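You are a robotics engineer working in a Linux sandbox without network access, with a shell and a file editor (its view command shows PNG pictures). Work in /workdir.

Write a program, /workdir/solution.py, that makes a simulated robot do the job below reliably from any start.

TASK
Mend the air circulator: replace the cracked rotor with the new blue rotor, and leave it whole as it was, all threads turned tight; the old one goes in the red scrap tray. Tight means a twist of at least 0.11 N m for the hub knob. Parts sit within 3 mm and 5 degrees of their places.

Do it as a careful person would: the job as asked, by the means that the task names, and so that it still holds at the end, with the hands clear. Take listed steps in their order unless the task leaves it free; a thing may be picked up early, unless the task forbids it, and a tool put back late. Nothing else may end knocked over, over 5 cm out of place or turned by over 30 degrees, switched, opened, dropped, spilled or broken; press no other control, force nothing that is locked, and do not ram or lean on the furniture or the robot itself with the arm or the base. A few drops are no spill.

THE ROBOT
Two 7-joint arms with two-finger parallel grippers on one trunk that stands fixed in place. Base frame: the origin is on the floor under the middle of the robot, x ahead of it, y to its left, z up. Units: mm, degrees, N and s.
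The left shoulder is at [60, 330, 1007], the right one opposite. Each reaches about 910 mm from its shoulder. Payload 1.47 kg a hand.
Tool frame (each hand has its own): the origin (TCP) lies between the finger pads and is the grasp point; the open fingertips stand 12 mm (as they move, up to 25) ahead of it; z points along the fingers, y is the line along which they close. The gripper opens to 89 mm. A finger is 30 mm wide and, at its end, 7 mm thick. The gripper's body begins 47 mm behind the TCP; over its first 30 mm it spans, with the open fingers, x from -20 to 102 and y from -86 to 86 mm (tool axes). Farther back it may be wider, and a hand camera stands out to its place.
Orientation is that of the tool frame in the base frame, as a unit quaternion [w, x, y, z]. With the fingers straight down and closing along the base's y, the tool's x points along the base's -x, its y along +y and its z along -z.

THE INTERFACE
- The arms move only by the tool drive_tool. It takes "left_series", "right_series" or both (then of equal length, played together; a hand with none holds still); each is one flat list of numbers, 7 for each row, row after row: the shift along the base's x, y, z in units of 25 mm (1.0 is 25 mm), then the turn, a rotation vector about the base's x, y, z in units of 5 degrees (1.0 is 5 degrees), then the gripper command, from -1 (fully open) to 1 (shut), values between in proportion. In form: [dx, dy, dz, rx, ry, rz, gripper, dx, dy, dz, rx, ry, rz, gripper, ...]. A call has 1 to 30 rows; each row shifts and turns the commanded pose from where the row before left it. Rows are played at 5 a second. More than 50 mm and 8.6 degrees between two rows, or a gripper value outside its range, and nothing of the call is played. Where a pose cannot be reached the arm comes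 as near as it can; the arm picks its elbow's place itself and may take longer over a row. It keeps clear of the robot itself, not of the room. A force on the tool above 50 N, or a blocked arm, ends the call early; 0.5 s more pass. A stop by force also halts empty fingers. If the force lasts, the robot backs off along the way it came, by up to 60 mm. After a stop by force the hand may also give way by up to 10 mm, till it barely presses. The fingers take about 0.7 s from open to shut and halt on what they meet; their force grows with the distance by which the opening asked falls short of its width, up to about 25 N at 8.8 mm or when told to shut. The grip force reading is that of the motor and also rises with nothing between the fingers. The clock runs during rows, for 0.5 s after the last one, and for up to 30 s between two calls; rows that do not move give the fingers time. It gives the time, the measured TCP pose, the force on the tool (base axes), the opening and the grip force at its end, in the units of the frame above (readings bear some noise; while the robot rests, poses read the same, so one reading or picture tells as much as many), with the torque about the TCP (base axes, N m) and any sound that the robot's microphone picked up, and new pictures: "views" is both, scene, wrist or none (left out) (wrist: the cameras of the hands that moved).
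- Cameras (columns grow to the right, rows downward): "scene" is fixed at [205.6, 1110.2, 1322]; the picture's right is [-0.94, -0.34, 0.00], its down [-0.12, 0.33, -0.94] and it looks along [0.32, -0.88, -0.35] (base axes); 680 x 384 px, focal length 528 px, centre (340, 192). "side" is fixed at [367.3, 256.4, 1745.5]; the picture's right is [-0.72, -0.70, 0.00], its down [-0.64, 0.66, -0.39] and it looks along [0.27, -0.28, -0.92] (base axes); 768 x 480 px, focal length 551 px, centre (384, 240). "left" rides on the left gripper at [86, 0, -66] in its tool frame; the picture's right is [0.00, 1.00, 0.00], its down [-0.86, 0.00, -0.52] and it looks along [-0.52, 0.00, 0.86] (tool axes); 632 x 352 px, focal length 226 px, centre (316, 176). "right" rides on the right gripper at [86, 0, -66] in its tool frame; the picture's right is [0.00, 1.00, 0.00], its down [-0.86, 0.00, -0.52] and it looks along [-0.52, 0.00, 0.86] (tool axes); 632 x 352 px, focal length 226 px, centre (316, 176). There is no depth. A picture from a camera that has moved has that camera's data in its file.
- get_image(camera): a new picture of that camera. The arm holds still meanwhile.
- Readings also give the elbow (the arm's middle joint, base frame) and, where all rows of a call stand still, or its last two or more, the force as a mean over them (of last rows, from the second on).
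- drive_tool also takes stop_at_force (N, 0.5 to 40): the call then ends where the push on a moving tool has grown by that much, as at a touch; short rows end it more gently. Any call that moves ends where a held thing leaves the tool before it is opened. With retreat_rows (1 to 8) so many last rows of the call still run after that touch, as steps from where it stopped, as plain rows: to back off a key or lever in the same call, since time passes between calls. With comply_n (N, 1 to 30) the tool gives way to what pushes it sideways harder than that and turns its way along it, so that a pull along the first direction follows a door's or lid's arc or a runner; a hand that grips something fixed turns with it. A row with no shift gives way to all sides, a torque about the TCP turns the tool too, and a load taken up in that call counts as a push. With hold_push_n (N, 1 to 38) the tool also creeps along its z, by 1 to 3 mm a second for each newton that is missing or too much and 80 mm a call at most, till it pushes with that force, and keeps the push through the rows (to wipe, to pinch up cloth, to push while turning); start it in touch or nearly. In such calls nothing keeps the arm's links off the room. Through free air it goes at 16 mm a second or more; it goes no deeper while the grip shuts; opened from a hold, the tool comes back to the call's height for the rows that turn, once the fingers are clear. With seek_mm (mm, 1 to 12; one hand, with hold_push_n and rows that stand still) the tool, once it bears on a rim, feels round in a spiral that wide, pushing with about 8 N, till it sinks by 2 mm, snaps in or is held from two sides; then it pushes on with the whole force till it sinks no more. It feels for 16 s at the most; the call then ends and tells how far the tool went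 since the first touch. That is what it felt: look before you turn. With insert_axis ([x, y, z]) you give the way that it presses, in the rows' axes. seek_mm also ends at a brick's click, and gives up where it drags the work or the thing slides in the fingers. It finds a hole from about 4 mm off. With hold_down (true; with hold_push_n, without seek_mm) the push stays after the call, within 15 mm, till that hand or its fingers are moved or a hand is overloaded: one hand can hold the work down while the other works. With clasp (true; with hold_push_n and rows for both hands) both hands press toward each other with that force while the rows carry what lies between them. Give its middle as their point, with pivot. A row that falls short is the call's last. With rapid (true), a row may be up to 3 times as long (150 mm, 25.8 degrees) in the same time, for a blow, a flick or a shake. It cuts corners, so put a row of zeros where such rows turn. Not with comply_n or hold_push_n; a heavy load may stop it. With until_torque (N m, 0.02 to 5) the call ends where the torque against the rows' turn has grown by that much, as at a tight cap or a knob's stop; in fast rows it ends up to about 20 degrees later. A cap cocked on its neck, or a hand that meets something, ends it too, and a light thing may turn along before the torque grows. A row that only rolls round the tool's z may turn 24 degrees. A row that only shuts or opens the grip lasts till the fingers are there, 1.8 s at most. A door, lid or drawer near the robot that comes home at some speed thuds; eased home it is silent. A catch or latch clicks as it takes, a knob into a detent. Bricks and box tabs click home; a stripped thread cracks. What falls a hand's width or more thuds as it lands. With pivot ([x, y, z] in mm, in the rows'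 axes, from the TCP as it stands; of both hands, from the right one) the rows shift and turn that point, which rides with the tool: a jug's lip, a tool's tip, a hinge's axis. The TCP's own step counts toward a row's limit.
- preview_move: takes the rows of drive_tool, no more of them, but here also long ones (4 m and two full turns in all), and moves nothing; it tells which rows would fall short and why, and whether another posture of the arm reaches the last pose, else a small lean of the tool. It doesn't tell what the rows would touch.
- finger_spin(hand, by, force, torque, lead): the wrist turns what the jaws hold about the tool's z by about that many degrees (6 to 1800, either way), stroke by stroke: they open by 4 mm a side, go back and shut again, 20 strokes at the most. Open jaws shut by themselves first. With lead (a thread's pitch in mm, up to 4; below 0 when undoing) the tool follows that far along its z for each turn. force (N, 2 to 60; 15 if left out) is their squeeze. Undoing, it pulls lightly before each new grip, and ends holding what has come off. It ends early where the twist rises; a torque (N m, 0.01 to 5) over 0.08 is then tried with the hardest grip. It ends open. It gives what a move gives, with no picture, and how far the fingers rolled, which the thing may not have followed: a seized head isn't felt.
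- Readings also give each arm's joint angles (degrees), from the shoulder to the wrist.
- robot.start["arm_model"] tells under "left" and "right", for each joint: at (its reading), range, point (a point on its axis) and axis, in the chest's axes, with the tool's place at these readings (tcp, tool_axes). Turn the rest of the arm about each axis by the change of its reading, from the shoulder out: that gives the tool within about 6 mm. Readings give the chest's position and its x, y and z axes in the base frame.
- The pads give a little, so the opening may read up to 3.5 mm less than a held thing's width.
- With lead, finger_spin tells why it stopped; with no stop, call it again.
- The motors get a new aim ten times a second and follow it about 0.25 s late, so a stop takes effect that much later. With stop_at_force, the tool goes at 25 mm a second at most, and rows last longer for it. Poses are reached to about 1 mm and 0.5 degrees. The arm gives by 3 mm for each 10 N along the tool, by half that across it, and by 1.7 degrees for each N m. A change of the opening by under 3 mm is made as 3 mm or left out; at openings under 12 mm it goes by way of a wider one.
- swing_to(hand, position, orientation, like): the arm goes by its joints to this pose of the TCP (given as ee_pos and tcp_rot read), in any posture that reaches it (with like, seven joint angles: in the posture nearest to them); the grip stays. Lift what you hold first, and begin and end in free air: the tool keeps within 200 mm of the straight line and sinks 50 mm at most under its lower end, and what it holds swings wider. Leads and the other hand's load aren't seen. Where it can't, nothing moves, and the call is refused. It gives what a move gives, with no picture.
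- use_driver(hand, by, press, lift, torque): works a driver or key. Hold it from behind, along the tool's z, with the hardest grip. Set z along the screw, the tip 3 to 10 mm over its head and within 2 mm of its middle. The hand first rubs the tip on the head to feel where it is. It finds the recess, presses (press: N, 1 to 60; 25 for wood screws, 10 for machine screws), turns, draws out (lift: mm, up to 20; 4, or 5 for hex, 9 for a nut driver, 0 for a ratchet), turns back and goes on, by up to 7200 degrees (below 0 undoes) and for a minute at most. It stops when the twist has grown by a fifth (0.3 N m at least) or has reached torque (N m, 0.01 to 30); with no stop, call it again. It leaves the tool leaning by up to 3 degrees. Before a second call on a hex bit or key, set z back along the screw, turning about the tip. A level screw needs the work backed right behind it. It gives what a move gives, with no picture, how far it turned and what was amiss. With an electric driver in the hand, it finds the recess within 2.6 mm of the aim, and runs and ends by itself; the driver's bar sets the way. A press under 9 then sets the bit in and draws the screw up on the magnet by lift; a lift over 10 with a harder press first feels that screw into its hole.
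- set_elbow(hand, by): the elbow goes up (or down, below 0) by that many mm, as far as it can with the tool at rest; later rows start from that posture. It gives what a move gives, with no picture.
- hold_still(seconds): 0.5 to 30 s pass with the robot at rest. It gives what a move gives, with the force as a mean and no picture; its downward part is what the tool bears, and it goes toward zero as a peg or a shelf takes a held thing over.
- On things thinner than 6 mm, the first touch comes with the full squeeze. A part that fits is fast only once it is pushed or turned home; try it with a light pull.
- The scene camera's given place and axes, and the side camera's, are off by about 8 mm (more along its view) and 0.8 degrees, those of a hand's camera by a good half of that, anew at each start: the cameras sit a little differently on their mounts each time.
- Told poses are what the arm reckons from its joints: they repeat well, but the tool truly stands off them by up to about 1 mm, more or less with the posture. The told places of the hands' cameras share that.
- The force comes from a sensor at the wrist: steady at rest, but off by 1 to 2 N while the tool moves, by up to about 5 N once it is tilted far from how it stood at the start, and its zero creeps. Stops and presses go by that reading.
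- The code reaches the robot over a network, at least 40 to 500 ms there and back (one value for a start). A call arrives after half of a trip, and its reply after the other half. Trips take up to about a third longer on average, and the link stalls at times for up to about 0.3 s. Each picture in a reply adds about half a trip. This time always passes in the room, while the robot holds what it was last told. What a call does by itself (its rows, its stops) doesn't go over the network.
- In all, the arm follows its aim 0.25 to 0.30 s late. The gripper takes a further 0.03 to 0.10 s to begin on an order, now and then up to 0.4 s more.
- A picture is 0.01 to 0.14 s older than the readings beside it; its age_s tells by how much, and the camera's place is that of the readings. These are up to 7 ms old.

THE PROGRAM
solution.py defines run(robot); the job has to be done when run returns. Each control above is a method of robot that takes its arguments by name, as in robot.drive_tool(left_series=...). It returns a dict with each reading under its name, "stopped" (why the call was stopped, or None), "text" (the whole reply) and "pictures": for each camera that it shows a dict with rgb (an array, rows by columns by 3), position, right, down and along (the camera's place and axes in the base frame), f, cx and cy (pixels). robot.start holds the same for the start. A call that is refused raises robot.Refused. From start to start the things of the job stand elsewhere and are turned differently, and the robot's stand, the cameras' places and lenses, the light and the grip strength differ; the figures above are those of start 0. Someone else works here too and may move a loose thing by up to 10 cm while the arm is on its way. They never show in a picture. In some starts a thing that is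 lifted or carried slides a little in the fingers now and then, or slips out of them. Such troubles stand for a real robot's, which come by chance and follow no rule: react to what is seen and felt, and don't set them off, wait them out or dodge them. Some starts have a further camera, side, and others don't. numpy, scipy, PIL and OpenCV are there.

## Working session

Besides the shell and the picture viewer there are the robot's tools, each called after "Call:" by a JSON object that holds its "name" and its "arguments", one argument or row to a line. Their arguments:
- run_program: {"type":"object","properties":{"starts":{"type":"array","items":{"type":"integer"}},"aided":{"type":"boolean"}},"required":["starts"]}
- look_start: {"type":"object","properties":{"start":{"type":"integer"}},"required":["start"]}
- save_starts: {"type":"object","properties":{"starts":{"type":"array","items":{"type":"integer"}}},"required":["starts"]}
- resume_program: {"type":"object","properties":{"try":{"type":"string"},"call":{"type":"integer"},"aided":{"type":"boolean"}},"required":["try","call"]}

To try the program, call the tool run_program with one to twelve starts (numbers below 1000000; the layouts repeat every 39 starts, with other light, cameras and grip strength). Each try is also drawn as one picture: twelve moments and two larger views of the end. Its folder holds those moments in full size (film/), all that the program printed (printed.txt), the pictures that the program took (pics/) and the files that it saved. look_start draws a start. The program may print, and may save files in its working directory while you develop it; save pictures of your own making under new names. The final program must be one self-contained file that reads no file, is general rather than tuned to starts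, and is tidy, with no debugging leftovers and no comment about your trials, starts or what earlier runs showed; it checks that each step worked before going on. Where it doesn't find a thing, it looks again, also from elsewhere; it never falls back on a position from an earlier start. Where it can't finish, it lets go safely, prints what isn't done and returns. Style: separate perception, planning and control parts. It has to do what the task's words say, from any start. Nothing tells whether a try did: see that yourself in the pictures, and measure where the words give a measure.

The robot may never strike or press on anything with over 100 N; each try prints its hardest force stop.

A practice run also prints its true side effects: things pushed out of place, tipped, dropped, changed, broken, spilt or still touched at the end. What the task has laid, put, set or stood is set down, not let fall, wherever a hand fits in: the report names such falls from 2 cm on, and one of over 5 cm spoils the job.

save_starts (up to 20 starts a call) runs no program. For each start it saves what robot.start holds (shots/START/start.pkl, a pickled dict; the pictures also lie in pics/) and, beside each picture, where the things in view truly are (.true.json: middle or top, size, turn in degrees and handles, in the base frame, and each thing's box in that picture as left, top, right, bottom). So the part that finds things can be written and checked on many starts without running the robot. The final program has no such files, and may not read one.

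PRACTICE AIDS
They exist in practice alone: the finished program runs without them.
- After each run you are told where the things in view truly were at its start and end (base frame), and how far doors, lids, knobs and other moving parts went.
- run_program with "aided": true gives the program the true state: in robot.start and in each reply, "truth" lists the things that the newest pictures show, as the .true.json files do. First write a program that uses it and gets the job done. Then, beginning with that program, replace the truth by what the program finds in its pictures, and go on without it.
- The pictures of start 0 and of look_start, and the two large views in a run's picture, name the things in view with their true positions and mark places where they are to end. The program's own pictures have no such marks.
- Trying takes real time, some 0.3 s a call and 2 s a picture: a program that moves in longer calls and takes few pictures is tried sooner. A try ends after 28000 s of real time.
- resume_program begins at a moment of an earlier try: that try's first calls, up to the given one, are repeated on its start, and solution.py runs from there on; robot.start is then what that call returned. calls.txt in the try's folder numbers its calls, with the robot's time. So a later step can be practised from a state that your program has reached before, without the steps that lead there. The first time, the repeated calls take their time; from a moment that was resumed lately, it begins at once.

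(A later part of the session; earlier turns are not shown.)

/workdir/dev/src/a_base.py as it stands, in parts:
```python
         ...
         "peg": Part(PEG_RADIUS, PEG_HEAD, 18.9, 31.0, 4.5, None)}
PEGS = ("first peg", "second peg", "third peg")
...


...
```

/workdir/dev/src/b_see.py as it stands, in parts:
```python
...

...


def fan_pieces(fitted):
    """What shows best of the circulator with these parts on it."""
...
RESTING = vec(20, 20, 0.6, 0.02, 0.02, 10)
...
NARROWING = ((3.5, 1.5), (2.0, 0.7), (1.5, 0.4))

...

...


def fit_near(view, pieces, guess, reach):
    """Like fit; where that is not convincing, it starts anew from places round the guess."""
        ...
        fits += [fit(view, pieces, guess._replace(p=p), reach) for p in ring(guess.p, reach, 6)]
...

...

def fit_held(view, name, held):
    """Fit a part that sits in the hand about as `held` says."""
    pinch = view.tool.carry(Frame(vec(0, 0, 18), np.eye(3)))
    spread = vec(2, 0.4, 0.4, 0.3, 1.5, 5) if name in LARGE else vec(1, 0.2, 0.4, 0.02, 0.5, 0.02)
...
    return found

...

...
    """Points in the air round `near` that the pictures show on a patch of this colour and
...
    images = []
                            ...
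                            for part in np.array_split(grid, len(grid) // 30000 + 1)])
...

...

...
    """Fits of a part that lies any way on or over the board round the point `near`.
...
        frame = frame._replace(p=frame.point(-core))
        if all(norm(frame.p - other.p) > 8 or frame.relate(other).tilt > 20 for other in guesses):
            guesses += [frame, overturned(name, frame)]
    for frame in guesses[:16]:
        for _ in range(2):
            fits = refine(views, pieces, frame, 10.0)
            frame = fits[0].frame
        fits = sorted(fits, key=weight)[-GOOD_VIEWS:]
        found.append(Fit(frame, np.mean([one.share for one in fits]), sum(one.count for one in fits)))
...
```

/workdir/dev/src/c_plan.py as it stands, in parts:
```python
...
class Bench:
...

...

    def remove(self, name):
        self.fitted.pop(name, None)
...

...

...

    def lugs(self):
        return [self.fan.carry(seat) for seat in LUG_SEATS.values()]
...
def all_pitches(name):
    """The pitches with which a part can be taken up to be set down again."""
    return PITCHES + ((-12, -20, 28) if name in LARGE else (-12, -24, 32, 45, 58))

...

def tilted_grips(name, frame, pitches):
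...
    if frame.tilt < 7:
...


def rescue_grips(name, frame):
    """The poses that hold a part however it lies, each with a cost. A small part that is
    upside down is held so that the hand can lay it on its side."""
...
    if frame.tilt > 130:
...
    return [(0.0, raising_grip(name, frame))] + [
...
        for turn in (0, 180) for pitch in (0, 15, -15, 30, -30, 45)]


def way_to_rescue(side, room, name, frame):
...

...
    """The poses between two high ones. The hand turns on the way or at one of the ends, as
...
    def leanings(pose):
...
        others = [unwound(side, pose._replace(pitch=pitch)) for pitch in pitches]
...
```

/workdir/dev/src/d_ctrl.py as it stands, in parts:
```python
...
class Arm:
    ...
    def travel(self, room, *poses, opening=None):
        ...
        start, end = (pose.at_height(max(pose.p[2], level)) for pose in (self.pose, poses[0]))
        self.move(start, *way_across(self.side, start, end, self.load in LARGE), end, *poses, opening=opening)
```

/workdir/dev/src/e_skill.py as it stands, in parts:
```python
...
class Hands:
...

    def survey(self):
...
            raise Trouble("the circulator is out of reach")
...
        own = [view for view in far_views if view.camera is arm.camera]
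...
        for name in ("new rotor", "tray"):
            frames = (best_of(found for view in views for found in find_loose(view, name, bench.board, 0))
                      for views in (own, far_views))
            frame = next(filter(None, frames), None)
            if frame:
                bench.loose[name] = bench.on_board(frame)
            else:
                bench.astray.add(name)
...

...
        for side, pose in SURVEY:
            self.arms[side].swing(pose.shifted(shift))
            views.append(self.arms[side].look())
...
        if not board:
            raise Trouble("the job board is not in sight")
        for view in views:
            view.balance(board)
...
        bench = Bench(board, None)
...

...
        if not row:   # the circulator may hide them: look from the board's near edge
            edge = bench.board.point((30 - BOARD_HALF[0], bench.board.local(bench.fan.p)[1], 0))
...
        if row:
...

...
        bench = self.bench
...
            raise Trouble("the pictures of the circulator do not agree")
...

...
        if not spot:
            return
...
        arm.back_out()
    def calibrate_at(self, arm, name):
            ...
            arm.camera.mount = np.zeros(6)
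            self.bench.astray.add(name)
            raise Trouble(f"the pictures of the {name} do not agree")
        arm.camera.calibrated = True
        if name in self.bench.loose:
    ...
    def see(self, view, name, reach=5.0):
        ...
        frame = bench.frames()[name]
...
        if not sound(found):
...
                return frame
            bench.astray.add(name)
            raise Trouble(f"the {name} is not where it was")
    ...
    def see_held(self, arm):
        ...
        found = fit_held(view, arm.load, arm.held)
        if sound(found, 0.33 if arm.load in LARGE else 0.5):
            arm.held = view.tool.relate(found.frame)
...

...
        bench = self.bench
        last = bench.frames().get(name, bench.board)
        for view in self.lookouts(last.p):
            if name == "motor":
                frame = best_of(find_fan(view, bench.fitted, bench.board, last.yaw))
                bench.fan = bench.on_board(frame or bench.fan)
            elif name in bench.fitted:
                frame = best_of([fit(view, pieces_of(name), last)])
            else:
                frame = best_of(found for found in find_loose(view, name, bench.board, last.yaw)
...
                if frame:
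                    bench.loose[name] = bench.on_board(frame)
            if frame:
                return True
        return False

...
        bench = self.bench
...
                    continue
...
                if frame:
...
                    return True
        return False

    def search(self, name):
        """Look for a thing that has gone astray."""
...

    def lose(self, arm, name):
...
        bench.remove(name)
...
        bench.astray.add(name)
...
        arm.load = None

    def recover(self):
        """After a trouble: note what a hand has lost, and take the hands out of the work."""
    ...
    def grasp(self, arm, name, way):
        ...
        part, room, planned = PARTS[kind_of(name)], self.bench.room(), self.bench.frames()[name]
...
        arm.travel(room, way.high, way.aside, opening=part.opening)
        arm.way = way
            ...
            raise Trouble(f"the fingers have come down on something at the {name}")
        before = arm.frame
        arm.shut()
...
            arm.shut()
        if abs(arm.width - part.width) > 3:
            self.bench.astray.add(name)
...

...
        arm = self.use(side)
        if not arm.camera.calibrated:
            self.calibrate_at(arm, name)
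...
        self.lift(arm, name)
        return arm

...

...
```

```bash
cd /workdir/dev; export OMP_NUM_THREADS=1 OPENBLAS_NUM_THREADS=1; cat > e.py <<'EOF'
from ed import *
func('c_plan.py','tilted_grips','''
def tilted_grips(name, frame, pitches):
    """The poses that hold a tilted part as if it stood upright, each with a cost."""
    base, headings = tipped(frame.p, foot_heading(frame), frame.tilt), (0, 180)
    if frame.tilt < 7:
        base, headings = upright(frame.p), range(0, 360, 15)
    grips = [(pitch, Pose.nearest(base.carry(grip_on(name, upright(ORIGIN), heading, pitch).frame)))
             for pitch in pitches for heading in headings]
    return [((pitch / 25) ** 2 + abs(grip.pitch) / 60, grip) for pitch, grip in grips]
''')
func('c_plan.py','rescue_grips','''
def rescue_grips(name, frame):
    """The poses that hold a part however it lies, each with a cost. A small part that is
    upside down is held so that the hand can lay it on its side."""
    if frame.tilt < 55 or name in LARGE:
        return tilted_grips(name, frame, all_pitches(name)) if frame.tilt < 90 else []
    if frame.tilt > 130:
        return tilted_grips(name, overturned(name, frame), [LYING_PITCH - 90])
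    return [(0.0, raising_grip(name, frame))] + [
        (1.5 + abs(pitch) / 60, lying_grip(name, frame, foot_heading(frame) + turn, pitch))
        for turn in (0, 180) for pitch in (0, 15, -15, 30, -30, 45)]
''')
sub('c_plan.py','(-12, -20, 28) if PARTS[kind_of(name)].period else','(-12, -20, 28) if name in LARGE else')
sub('a_base.py','PEGS = ("first peg", "second peg", "third peg")\n','PEGS = ("first peg", "second peg", "third peg")\nLARGE = ("guard", "old rotor", "new rotor")\n')
sub('b_see.py','if PARTS[kind_of(name)].period else vec(1, 0.2','if name in LARGE else vec(1, 0.2')
sub('e_skill.py','0.33 if PARTS[kind_of(arm.load)].period else 0.5','0.33 if arm.load in LARGE else 0.5')
sub('c_plan.py','def way_across(side, start, end):','def way_across(side, start, end, steady):')
sub('c_plan.py','''as
    is easiest; if need be it comes upright meanwhile, or passes nearer to the shoulder."""''','''as
    is easiest. If need be it passes nearer to the shoulder or, unless it has to keep its
    load `steady`, comes upright meanwhile."""''')
sub('c_plan.py','pitches = (10, 35) if pose.pitch > 40 else () if -1 < pose.pitch < 36 else (10,)','pitches = () if steady or -1 < pose.pitch <= 40 else (10, 35) if pose.pitch > 0 else (10,)')
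sub('d_ctrl.py','way_across(self.side, start, end)','way_across(self.side, start, end, self.load in LARGE)')
sub('c_plan.py','''    def lugs(self):''','''    def vacant(self, name, points):
        """Which of these points lie within the core of no other part than this one."""
        return np.all([norm(points - frame.point(core_of(other))) > PARTS[kind_of(other)].width / 2 + 3
                       for other, frame in self.frames().items()
                       if other != name and kind_of(other) in PARTS], axis=0)

    def in_tray(self, name):
        return name in self.loose and abs(self.tray_floor().local(self.loose[name].point(core_of(name)))).max() < 25

    def lugs(self):''')
sub('b_see.py','''def fan_pieces(fitted):''','''def core_of(name):
    """The middle of the piece by which a part is held."""
    return pieces_of(name)[0].points.mean(axis=0)


def fan_pieces(fitted):''')
sub('b_see.py','def solid_spots(views, colour, radius, near, others):','def solid_spots(views, colour, radius, near):')
sub('b_see.py','''about this radius, and that are no part of the `others`."""''','''about this radius, the likeliest first."""''')
sub('b_see.py','''    spots = grid[np.argsort(-score)[:4000]][:np.count_nonzero(score > 0.2)]
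    return spots[cKDTree(others).query(spots)[0] > 0.8 * radius][:600]''','''    return grid[np.argsort(-score)[:np.count_nonzero(score > 0.2)]]''')
func('b_see.py','find_fallen','''
def find_fallen(views, name, near, vacant):
    """Fits of a part that lies any way on or over the board round the point `near`.
    `vacant` tells the points at which it can be."""
    pieces, core = pieces_of(name), core_of(name)
    spots = solid_spots(views, pieces[0].inside, PARTS[kind_of(name)].width / 2, near)
    spots, guesses, found = spots[vacant(spots)][:600], [], []
    for frame in match_body(views, pieces[0].inside, body_of(pieces) - core, spots) if len(spots) else ():
        frame = frame._replace(p=frame.point(-core))
        if all(norm(frame.p - other.p) > 8 or frame.relate(other).tilt > 20 for other in guesses):
            guesses += [frame, overturned(name, frame)]
    for frame in guesses[:16]:
        for _ in range(2):
            fits = refine(views, pieces, frame, 10.0)
            frame = fits[0].frame
        fits = sorted(fits, key=lambda one: one.share * one.count)[-GOOD_VIEWS:]
        found.append(Fit(frame, np.mean([one.share for one in fits]), sum(one.count for one in fits)))
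    return [one for one in found if vacant(one.frame.point(core))]
''')
sub('b_see.py','''NARROWING = (''','''WELL_KNOWN = vec(1.5, 1.5, 1.5, 0.02, 0.02, 0.02)
NARROWING = (''')
sub('b_see.py','''def fit_held(view, name, held):''','''def fit_held(view, name, held):''')
sub('b_see.py','''    return fit(view, pieces_of(name), view.tool.carry(held), 4, spread, pinch)''','''    found = fit(view, pieces_of(name), view.tool.carry(held), 4, spread, pinch)
    if name in LARGE:   # it may have slid farther than one fit goes
        found = max(found, fit(view, pieces_of(name), found.frame, 2, 2 * spread, pinch), key=weight)
    return found''')
sub('b_see.py','''def fit_near(''','''def weight(found):
    return found.share * found.count


def fit_near(''')
sub('b_see.py','return max(fits, key=lambda found: found.share * found.count)','return max(fits, key=weight)')
sub('b_see.py','sorted(fits, key=lambda one: one.share * one.count)','sorted(fits, key=weight)')
sub('e_skill.py','max(fits, key=lambda found: found.share * found.count)','max(fits, key=weight)')
# ---------------------------------------------------------------- skills
func('e_skill.py','survey','''
    def survey(self):
        """Find the board and what stands on it. Gives the side of the arm that is to work at
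        the circulator; its camera is calibrated."""
        far_views = self.look_from_afar()
        bench, guard = self.bench, self.bench.frames()["guard"]
        sides = [side for side in ("right", "left")   # sockets and free room are on the right
                 if plan_carry(bench.room("guard"), "guard", guard, guard, [side]).side]
        if not sides:
            raise Trouble("the circulator is out of reach")
        arm = self.use(sides[0])
        own = [view for view in far_views if view.camera is arm.camera]
        near = list(self.views_round(arm, bench.fan.point(SHAFT_TOP * UP), 230))
        others = own + self.place_sockets(arm, near + own)
        self.calibrate_at_fan(arm, near, others, 15)
        bench.board = bench.on_board(fit(own[-1], PIECES["board"], bench.board, 15).frame)
        for name in ("new rotor", "tray"):
            frames = (best_of(found for view in views for found in find_loose(view, name, bench.board, 0))
                      for views in (own, far_views))
            frame = next(filter(None, frames), None)
            if frame:
                bench.loose[name] = bench.on_board(frame)
            else:
                bench.astray.add(name)
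        self.feel_board(arm)
        self.calibrate_at_fan(arm, near, others, 0.1)
        return arm.side

    def look_from_afar(self):
        """Place board and circulator roughly, from high up. Gives the pictures."""
        shift, views = next(self.survey_shifts), []
        for side, pose in SURVEY:
            self.arms[side].swing(pose.shifted(shift))
            views.append(self.arms[side].look())
        board = find_board(views)
        if not board:
            raise Trouble("the job board is not in sight")
        for view in views:
            view.balance(board)
        board = fit(views[-1], PIECES["board"], board, 15, vec(20, 20, 20, 0.02, 0.02, 5)).frame
        bench = Bench(board, None)
        bench.fan = best_of((found for view in views for found in find_fan(view, bench.fitted, board, 0)), 0.2)
        if not bench.fan:
            raise Trouble("the circulator is not in sight")
        self.bench = bench
        return views
''')
func('e_skill.py','calibrate_at_fan','''
    def place_sockets(self, arm, views):
        """Find the peg sockets. Gives the further pictures that this took."""
        bench, further = self.bench, []
        row = find_sockets(views, bench.board)
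        if not row:   # the circulator may hide them: look from the board's near edge
            edge = bench.board.point((30 - BOARD_HALF[0], bench.board.local(bench.fan.p)[1], 0))
            further = list(self.views_round(arm, edge, 300))
            row = find_sockets(views + further, bench.board)
        if row:
            bench.put_sockets(row)
        return further

    def calibrate_at_fan(self, arm, near, others, height_spread):
        """Calibrate a camera on the circulator and the sockets, and so place these exactly."""
        bench = self.bench
        things = [(fan_pieces(bench.fitted), bench.on_board(bench.fan))]
        if "middle socket" in bench.loose:
            things.append((PIECES["sockets"], bench.loose["middle socket"]))
        sightings = [(view, index) for index in range(len(things)) for view in near + others]
        frames, shares = calibrate(arm.camera, sightings, things, height_spread)
        if len(near) < 3 or np.median(shares[:len(near)]) < 0.35:
            raise Trouble("the pictures of the circulator do not agree")
        arm.camera.calibrated, bench.fan = True, frames[0]
        bench.level(bench.fan.p[2])
        for row in frames[1:]:
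            bench.put_sockets(row)

    def feel_board(self, arm):
        """Correct the height of the board by a light touch of the fingertips."""
        bench, room, opening = self.bench, self.bench.room(), PARTS["knob"].opening
        spot = plan_spot(room, "knob", bench.fan, [arm.side], [0])
        if not spot:
            return
        way = way_to_grip(arm.side, room, "knob", spot, 0)
        arm.travel(room, way.high, way.aside, way.free, opening=opening)
        arm.way, touching = way, way.grip.at_height(spot.p[2] + fingertip(opening))
        if arm.lower(touching.raised(-6), 2.0):
            arm.press(3, rest=5)
            off = arm.frame.p[2] - touching.p[2]
            bench.level(spot.p[2] + off * (abs(off) < 4))
        arm.back_out()
''')
sub('c_plan.py','''    def remove(self, name):''','''    def put_sockets(self, row):
        for name, step in (("right socket", -1), ("middle socket", 0), ("left socket", 1)):
            self.loose[name] = self.on_board(row.carry(upright(vec(0, SOCKET_SPACING * step, 0))))

    def remove(self, name):''')
sub('e_skill.py','''        in_socket = name in PEGS and frame.tilt < 45
        found = fit_near(view, pieces_of(name)[:1 if in_socket else None], frame, 2.0 if in_socket else reach)
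        if in_socket:   # the socket stays put, and the grip tells if the peg has gone
            return frame._replace(p=vec(*(frame.p + found.frame.p)[:2] / 2, frame.p[2])) if sound(found) else frame
        if not sound(found):
''','''        in_socket = name in PEGS and frame.tilt < 45 and name not in bench.awry
        found = (fit(view, pieces_of(name)[:1], frame, 2.0, WELL_KNOWN) if in_socket
                 else fit_near(view, pieces_of(name), frame, reach))
        if not sound(found):
            if in_socket or name in bench.awry:   # it may be half hidden: the grip will tell
                return frame
''')
func('e_skill.py','search','''
    def scan_board(self, name):
        """Look for a thing that should stand where it was, or else on the board."""
        bench = self.bench
        last = bench.frames().get(name, bench.board)
        for view in self.lookouts(last.p):
            if name == "motor":
                frame = best_of(find_fan(view, bench.fitted, bench.board, last.yaw))
                bench.fan = bench.on_board(frame or bench.fan)
            elif name in bench.fitted:
                frame = best_of([fit(view, pieces_of(name), last)])
            else:
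                frame = best_of(found for found in find_loose(view, name, bench.board, last.yaw)
                                if bench.vacant(name, found.frame.point(core_of(name))))
                if frame:
                    bench.loose[name] = bench.on_board(frame)
            if frame:
                return True
        return False

    def track_down(self, name):
        """Look from all round for a part that may lie any way, also on top of others."""
        bench = self.bench
        last = bench.frames().get(name, bench.fan)
        places = [bench.on_board(last).p, bench.fan.p] + [bench.board.point((0, y, 0)) for y in (-280, 0, 280)]
        for place in places:
            arms = [arm for arm in self.arms.values() if arm.camera.calibrated and not arm.load]
            for arm in sorted(arms, key=lambda arm: norm(place - SHOULDERS[arm.side]))[:1]:
                views = list(self.views_round(self.use(arm.side), place + 50 * UP, 260))
                if len(views) < GOOD_VIEWS:
                    continue
                frame = best_of(find_fallen(views, name, place, lambda points: bench.vacant(name, points)))
                if frame:
                    period = PARTS[kind_of(name)].period or 1
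                    turn = wrap(frame.yaw, last.yaw, period) - frame.yaw
                    bench.settle(name, frame.carry(upright(ORIGIN, turn)))
                    return True
        return False

    def search(self, name):
        """Look for a thing that has gone astray."""
        standing = name not in self.bench.awry and name not in PEGS
        if not (standing and self.scan_board(name) or kind_of(name) in PARTS and self.track_down(name)):
            raise Trouble(f"the {name} is nowhere to be seen")
        self.bench.astray.remove(name)
''')
func('e_skill.py','lose','''
    def lose(self, arm, name):
        """Note that a part has fallen. Till it is found, the hands keep clear of the highest
        place on which it can have landed."""
        bench, frame = self.bench, arm.frame.carry(arm.held)
        bench.remove(name)
        bench.loose[name] = upright(vec(*frame.p[:2], min(frame.p[2], bench.fan.p[2] + SHAFT_TOP)), frame.yaw)
        bench.astray.add(name)
        bench.awry.add(name)
        arm.load = None
''')
sub('e_skill.py','''        over = 26 if planned.tilt > 45 else part.height - part.tips + 7
''','''        over = least_rise(name, planned)
''')
sub('e_skill.py','''        before = arm.frame
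        arm.shut()
''','''        before = arm.frame
        arm.shut()
        if name in PEGS and 1.2 < arm.width - part.width < 8:   # the fingers have its seat, too
            arm.open(part.opening)
            arm.move(arm.pose.raised(2.5))
            arm.shut()
''')
func('e_skill.py','take','''
    def pick_up(self, name, side, plan, *options):
        """Take up a part by the way that the planner `plan` gives."""
        arm = self.use(side)
        if not arm.camera.calibrated:
            self.calibrate_at(arm, name)
        self.grasp(arm, name, plan(side, self.bench.room(name), name, self.bench.frames()[name], *options))
        self.lift(arm, name)
        return arm

    def take(self, name, side, pitch):
        """Take up a part so that, with the part upright, the hand has this pitch."""
        if self.bench.frames()[name].tilt > 45:
            return self.pick_up(name, side, way_to_raise)
        return self.pick_up(name, side, way_to_grip, pitch)
''')
sub('e_skill.py','''        self.bench.astray.add(name)
        self.let_go(arm, name, bed)''','''        self.bench.astray.add(name)
        self.bench.awry.add(name)
        self.let_go(arm, name, bed)''')
sub('e_skill.py','upright(socket.p - SOCKET_HEIGHT * UP), 4)','upright(socket.p - SOCKET_HEIGHT * UP), 4, WELL_KNOWN)')
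sub('e_skill.py','''        self.let_go(arm, name, socket)''','''        self.let_go(arm, name, upright(vec(*arm.frame.carry(arm.held).p[:2], socket.p[2]), yaw))''')
sub('e_skill.py','bench.astray |= {"new rotor", "old rotor", "guard", "knob"} & set(bench.loose)','bench.astray |= {"knob", *LARGE} & set(bench.loose)')
# ---------------------------------------------------------------- job
sub('f_job.py','''                for name in sorted(self.bench.astray) if self.lead else ():
                    self.hands.search(name)
                step()''','''                if self.lead:
                    self.restore_order()
                step()''')
sub('f_job.py','''    def finish(self):''','''    def restore_order(self):
        """Find what has gone astray, and put down properly what lies awry. A part may need
        several moves for that."""
        bench, hands = self.bench, self.hands
        for name in sorted(bench.astray):
            hands.search(name)
        for name in sorted(bench.awry) * 3:
            if name not in bench.awry:
                continue
            self.stow_loads()
            room, frame = bench.room(name), bench.frames()[name]
            costs = {side: way_to_rescue(side, room, name, frame).cost + (side != self.lead) for side in SHOULDERS}
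            side = min(costs, key=costs.get)
            if costs[side] == np.inf and name == "old rotor" and bench.in_tray(name):
                bench.awry.remove(name)
            else:
                hands.pick_up(name, side, way_to_rescue)
                self.stow_loads()
        if bench.awry:
            raise Trouble(f"the {min(bench.awry)} still lies awry")

    def finish(self):''')
func('f_job.py','stow_loads','''
    def stow_loads(self):
        """Stand on the board what the hands hold, or lay it there if it cannot stand."""
        for arm in self.hands.arms.values():
            if not arm.load:
                continue
            if arm.load in PEGS or not -40 < holding(arm.held, upright(ORIGIN)).pitch < 60:
                self.lay_aside(arm)
            else:
                takers = SHOULDERS if arm.load == "old rotor" else [self.lead]
                self.set_aside(arm.load, [takers, [arm.side]], [arm.side])
''')
sub('f_job.py','''            arm = self.hands.use(self.lead)
            self.hands.grasp(arm, peg, way_to_shift(arm.side, self.bench.room(peg), peg, frame))
            self.hands.lift(arm, peg)
''','''            arm = self.hands.pick_up(peg, self.lead, way_to_rescue)
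''')
sub('f_job.py','if self.hands.carrier(name) or abs(self.bench.loose[name].p[2] - floor.p[2]) > 0.5:','if not self.bench.in_tray(name):')
EOF
python e.py; cat > inj.py <<'EOF'


# ---- fault injection: let things fall on purpose
_I={'rng':None,'left':None,'done':set()}
_lift=Hands.lift
def _lift2(self,arm,name):
    if _I['rng'] is None: _I['rng']=np.random.default_rng(int(norm(np.array(arm.robot.start['right_ee_pos'])+arm.robot.start['left_ee_pos'])*1000)%100000+_SEED)
    r=_I['rng']; k=kind_of(name) if name in PEGS else name
    _I['left']=None
    if k not in _I['done'] and r.random()<_P.get(k,0): _I['left']=int(r.integers(3,36)); _I['kind']=k
    return _lift(self,arm,name)
Hands.lift=_lift2
_call3=Arm.call
def _call4(self,name,**k):
    key=f'{self.side}_series'
    if self.opening>0: _I['left']=None
    if name=='drive_tool' and _I['left'] is not None and 'hold_push_n' not in k:
        rows=np.array(k[key]).reshape(-1,7)
        if len(rows)<=_I['left']: _I['left']-=len(rows)
        else:
            n=_I['left']; _I['left']=None; _I['done'].add(_I['kind']); rows=rows[:min(n+4,len(rows))].copy(); rows[n:,6]=1-2*(self.width+9)/OPEN
            _log('INJECT',_I['kind'],n)
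            _call3(self,name,**{key:rows.ravel().tolist()}); _call3(self,name,**{key:[0,0,0,0,0,0,rows[-1,6]]*3}); _call3(self,name,**{key:[0,0,0,0,0,0,1]*4})
            return 'the held thing left the tool'
    return _call3(self,name,**k)
Arm.call=_call4
_SEED=0; _P={'peg':.3,'guard':.5,'knob':.6,'old rotor':.5,'new rotor':.6}
EOF
cat >> dbg.py <<'EOF'
_ff=find_fallen
def find_fallen(views,name,near,vacant):
    fs=_ff(views,name,near,vacant); key=kind_of(name) if name in PEGS else name; tn,h=_NAMES[key]
    ts={tuple(t['centre']):t for v in views for t in v.rec['truth'] if t['name']==tn}
    b=_ST['job'].bench if _ST['job'] else None
    views[0].rec['fallen']=dict(name=name,near=near,n=len(views),frames={k:tuple(f) for k,f in b.frames().items()} if b else {})
    for f in sorted(fs,key=weight)[::-1][:2]: _log('   fallen',name,f'{f.share:.2f}/{f.count}','at',_r(f.frame.point((14,0,28) if key=='guard' else (0,0,h))),'tilt',round(f.frame.tilt))
    _log('   truth',[(t['centre'],t['tilt']) for t in ts.values()])
    if fs:
        f=max(fs,key=weight)
        for v in views: v.rec['fits'].append((key+' fallen',[tuple(p) for p in pieces_of(name)],tuple(f.frame),tuple(f.frame),f.share,f.count,'fallen'))
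    return fs
_fb=Hands.feel_board
def _fb2(self,arm):
    z=self.bench.board.p[2]; _fb(self,arm); _log('FELT',round(z,2),'->',round(self.bench.board.p[2],2))
Hands.feel_board=_fb2
EOF
cat > t18.py <<'EOF'
# the fallen-part finder on views taken by earlier searches
from sh import *
def test(run,idx,name,near):
    S,V=getviews(run); views=[V[i] for i in idx]; t=time.time()
    fs=sorted(find_fallen(views,name,near,lambda p:np.ones(p.shape[:-1],bool)),key=weight)[::-1]
    tn={'guard':'wire guard','old rotor':'cracked rotor','knob':'hub knob','first peg':'guard peg','new rotor':'new blue rotor'}[name]
    print(run,name,f'{time.time()-t:.0f}s',{(tuple(x['centre']),x['tilt']) for i in idx for x in S[i]['truth'] if x['name']==tn})
    for f in fs[:3]: print('   ',f'{f.share:.2f}/{f.count}',f.frame.point(core_of(name)),round(f.frame.tilt))
    return [draw(v,[(pieces_of(name),fs[0].frame)],2,(100,80)) for v in views[:3]]
def after(run,n=12):
    S=pickle.load(open(f'/workdir/runs/{run}/snaps.pkl','rb')); i=[k for k,d in enumerate(S) if 'search' in d['name']][0]
    return [i,i+4,i+5,i+6,i+7]
ims=[]
for run,name,near in(('030_start47','guard',(698,-252)),('030_start59','guard',(487,-210)),('030_start60','old rotor',(697,-154)),('028_start48','knob',(569,-172))):
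    ims+=test(run,after(run),name,vec(*near,742))
sheet(ims,3)
EOF
python t18.py
```

```text
030_start47 guard 7s {((709.0, -193.0, 821.0), 44)}
    0.63/676 [ 696.88 -202.11  839.33] 44
    0.31/293 [ 701.09 -196.56  831.27] 43
    0.30/283 [ 699.53 -197.86  831.06] 43
030_start59 guard 6s {((501.0, -209.0, 878.0), 0)}
    0.60/661 [ 487.3  -209.26  897.94] 0
    0.59/634 [ 487.33 -209.25  897.92] 0
    0.39/417 [ 490.42 -209.34  893.76] 4
030_start60 old rotor 6s {((698.0, -154.0, 847.0), 0)}
    0.09/67 [ 678.56 -160.46  754.52] 98
    0.08/67 [ 674.08 -151.55  762.66] 107
    0.08/64 [ 675.2  -151.27  755.69] 74
028_start48 knob 4s {((516.0, -213.0, 842.0), 65)}
    0.38/30 [ 695.52 -373.18  801.14] 35
    0.39/26 [ 696.76 -378.98  790.45] 119
    0.36/28 [ 689.3  -372.63  786.3 ] 122
```

```bash
cd /workdir; ls; wc -l dev/src/*.py; cat dev/src/a_base.py
```

```text
dev
pics
runs
shots
solution.py
start0
   223 dev/src/a_base.py
   520 dev/src/b_see.py
   587 dev/src/c_plan.py
   168 dev/src/d_ctrl.py
   420 dev/src/e_skill.py
   394 dev/src/f_job.py
  2312 total
"""Mend the air circulator: swap its cracked rotor for the new blue one.

The pegs are parked in the wooden sockets, guard and knob on the job board. The
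cracked rotor goes to the scrap tray, and everything is put together again.
All places come from the pictures of the hand cameras.

Parts of this file: dimensions, geometry, perception, planning, control, the job.
Units are mm, degrees, N and s; places are in the robot's base frame.
"""
import itertools
from collections import namedtuple

import cv2
import numpy as np
from scipy import ndimage
from scipy.optimize import least_squares, linear_sum_assignment
from scipy.spatial import cKDTree
from scipy.spatial.transform import Rotation

# ======================================================================================
# Dimensions of the parts. Heights on the circulator count from the top of the board.
# ======================================================================================

BOARD_HALF = (165.0, 430.0)
TRAY_HALF, TRAY_FLOOR, TRAY_HEIGHT = 90.0, 4.0, 32.0
SOCKET_RADIUS, SOCKET_HEIGHT, SOCKET_SPACING = 11.0, 15.0, 50.0
PEG_RADIUS, PEG_HEAD, PEG_SHANK, SHANK_RADIUS, PEG_CATCH = 9.3, 18.0, 14.5, 2.6, 4.0
KNOB_RADIUS, KNOB_HEIGHT, THREAD_PITCH = 13.5, 22.0, 1.5
HUB_RADIUS, HUB_HEIGHT, BORE_RADIUS, ROTOR_RADIUS = 21.0, 30.0, 4.1, 72.0
RIM_RADIUS, RIM_HEIGHT = 90.0, 5.5
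LUG_CIRCLE, LUG_RADIUS = 104.0, 12.0
BOSS_RADIUS, BOSS_FOOT, GUARD_HEIGHT = 22.9, 40.8, 55.8
ROTOR_SEAT, GUARD_SEAT, PEG_SEAT = 90.0, 108.0, 113.5
KNOB_SEAT, THREAD_START, SHAFT_TOP = 120.0, 129.0, 131.0

# How a part is held: its width between the pads, the opening to come with, and how high
# over its foot the fingertips go. `period` is the turn after which it looks the same.
Part = namedtuple("Part", "radius height width opening tips period")
PARTS = {"guard": Part(LUG_CIRCLE + LUG_RADIUS, GUARD_HEIGHT, 46.0, 62.0, 45.0, 120),
         "rotor": Part(ROTOR_RADIUS, HUB_HEIGHT, 41.5, 58.0, 21.0, 90),
         "knob": Part(KNOB_RADIUS, KNOB_HEIGHT, 27.3, 44.0, 5.0, None),
         "peg": Part(PEG_RADIUS, PEG_HEAD, 18.9, 31.0, 4.5, None)}
PEGS = ("first peg", "second peg", "third peg")
LARGE = ("guard", "old rotor", "new rotor")


def kind_of(name):
    return name.split()[-1]


class Trouble(Exception):
    """A step did not work out; it may be tried again."""


class Slipped(Trouble):
    """The held thing has left the fingers."""


# ======================================================================================
# Geometry
# ======================================================================================

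ORIGIN, UP = np.zeros(3), np.array([0.0, 0.0, 1.0])


def vec(*numbers):
    return np.array(numbers, float)


def norm(v):
    return np.linalg.norm(v, axis=-1)


def bearing(angle):
    """The level unit vector at this angle from the base's x."""
    return vec(np.cos(np.radians(angle)), np.sin(np.radians(angle)), 0.0)


def angle_of(v):
    return float(np.degrees(np.arctan2(v[1], v[0])))


def wrap(angle, about=0.0, period=360.0):
    return about + (angle - about + period / 2) % period - period / 2


def rotation(vector):
    return Rotation.from_rotvec(np.radians(vector)).as_matrix()


def rotation_vector(matrix):
    return np.degrees(Rotation.from_matrix(matrix).as_rotvec())


def turned(angle):
    return rotation(angle * UP)


def ring(centre, radius, count):
    a = np.arange(count) * 2 * np.pi / count
    return centre + radius * np.stack([np.cos(a), np.sin(a), 0 * a], axis=1)


class Frame(namedtuple("Frame", "p axes")):
    """A place with its axes. That of a part lies in the middle of its foot, z up."""

    @property
    def yaw(self):
        return angle_of(self.axes[:2, 0] + self.axes[:2, 1] @ [[0, -1], [1, 0]])

    @property
    def tilt(self):
        return float(np.degrees(np.arccos(np.clip(self.axes[2, 2], -1, 1))))

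    def point(self, local):
        return self.p + np.asarray(local, float) @ self.axes.T

    def local(self, point):
        return (np.asarray(point, float) - self.p) @ self.axes

    def carry(self, local):
        """The frame that stands at `local` in this one."""
        return Frame(self.point(local.p), self.axes @ local.axes)

    def relate(self, other):
        """Where `other` stands in this frame."""
        return Frame(self.local(other.p), self.axes.T @ other.axes)

    def nudged(self, change, about=None):
        """Shifted by change[:3] and turned by change[3:], along and about the axes of the
        frame `about`, or else the base's axes at its own origin."""
        about = about or Frame(self.p, np.eye(3))
        return about.carry(Frame(change[:3], rotation(change[3:]))).carry(about.relate(self))


def upright(p, yaw=0.0):
    return Frame(np.asarray(p, float), turned(yaw))


class Pose(namedtuple("Pose", "p heading pitch")):
    """A tool pose with a level closing line. The camera stands out toward `heading`,
    and the fingers lean that way by `pitch`."""

    @classmethod
    def nearest(cls, frame):
        heading = angle_of(frame.axes[:, 1]) + 90
        z = frame.axes[:, 2]
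        return cls(frame.p, heading, angle_of([-z[2], z @ bearing(heading)]))

    @property
    def axes(self):
        ahead, pitch = bearing(self.heading), np.radians(self.pitch)
        x = np.cos(pitch) * ahead + np.sin(pitch) * UP
        z = np.sin(pitch) * ahead - np.cos(pitch) * UP
        return np.stack([x, vec(ahead[1], -ahead[0], 0), z], axis=1)

    @property
    def frame(self):
        return Frame(self.p, self.axes)

    def shifted(self, by):
        return self._replace(p=self.p + by)

    def raised(self, by):
        return self.shifted(by * UP)

    def at_height(self, z):
        return self.raised(z - self.p[2])

    def toward(self, other, share):
        return Pose(*(a + (b - a) * share for a, b in zip(self, other)))


def tipped(p, heading, tilt):
    """The frame of a part that is tipped by `tilt`, its foot toward `heading`."""
    return Frame(p, Pose(p, heading, tilt).axes * [1, -1, -1])


def lying(name, point, heading):
    """The frame of a part that lies on its side on the board at `point`."""
    return tipped(point + PARTS[kind_of(name)].radius * UP, heading, 90.0)


def overturned(name, frame):
    """The frame that a part would have in the same place the other way up."""
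    return Frame(frame.point(PARTS[kind_of(name)].height * UP), frame.axes * [1, -1, -1])


def foot_heading(frame):
    return angle_of(-frame.axes[:, 2])


LUGS = [LUG_CIRCLE * bearing(120 * k) for k in range(3)]
OPEN, CAMERA_AT, CAMERA_LEAN = 89.0, vec(86, 0, -66), 31.0
CORNERS = np.array(list(itertools.product((False, True), repeat=3)))


def fingertip(opening):
    """How far the fingertips stand ahead of the TCP."""
    return float(np.sqrt(55.0 ** 2 - (opening / 2 - 9.0) ** 2) - 30.0)


def hand_boxes(opening):
    """The hand as boxes in tool axes: low corners, high corners, and the gap each wants.
    The fingers and their links come first."""
    half, tip = opening / 2, fingertip(opening)
    boxes = []
    for wide, outer, back, front, gap in ((15, half + 7, tip - 8, tip, 1.2),
                                          (15, half + 14, tip - 42, tip - 8, 1.2),
                                          (13, half + 22, -47, tip - 42, 4),
                                          (13, half + 36, -47, tip - 51, 4),
                                          (8, 53 + 0.84 * half, -80, tip - 62, 5)):
        boxes.append((-wide, half, back, wide, outer, front, gap))
        boxes.append((-wide, -outer, back, wide, -half, front, gap))
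    boxes += [(-23, -52, -80, 31, 52, -47, 7), (-37, -52, -300, 37, 52, -80, 8),
              (-56, -19, -122, -30, 19, -77, 7), (37, -10, -130, 80, 10, -85, 8),
              (75, -22, -100, 103, 22, -62, 8), (75, -22, -100, 112, 22, -76, 8)]
    boxes = np.array(boxes, float)
    return boxes[:, :3], boxes[:, 3:6], boxes[:, 6]


def box_corners(low, high):
    return np.where(CORNERS, high[:, None], low[:, None])
```

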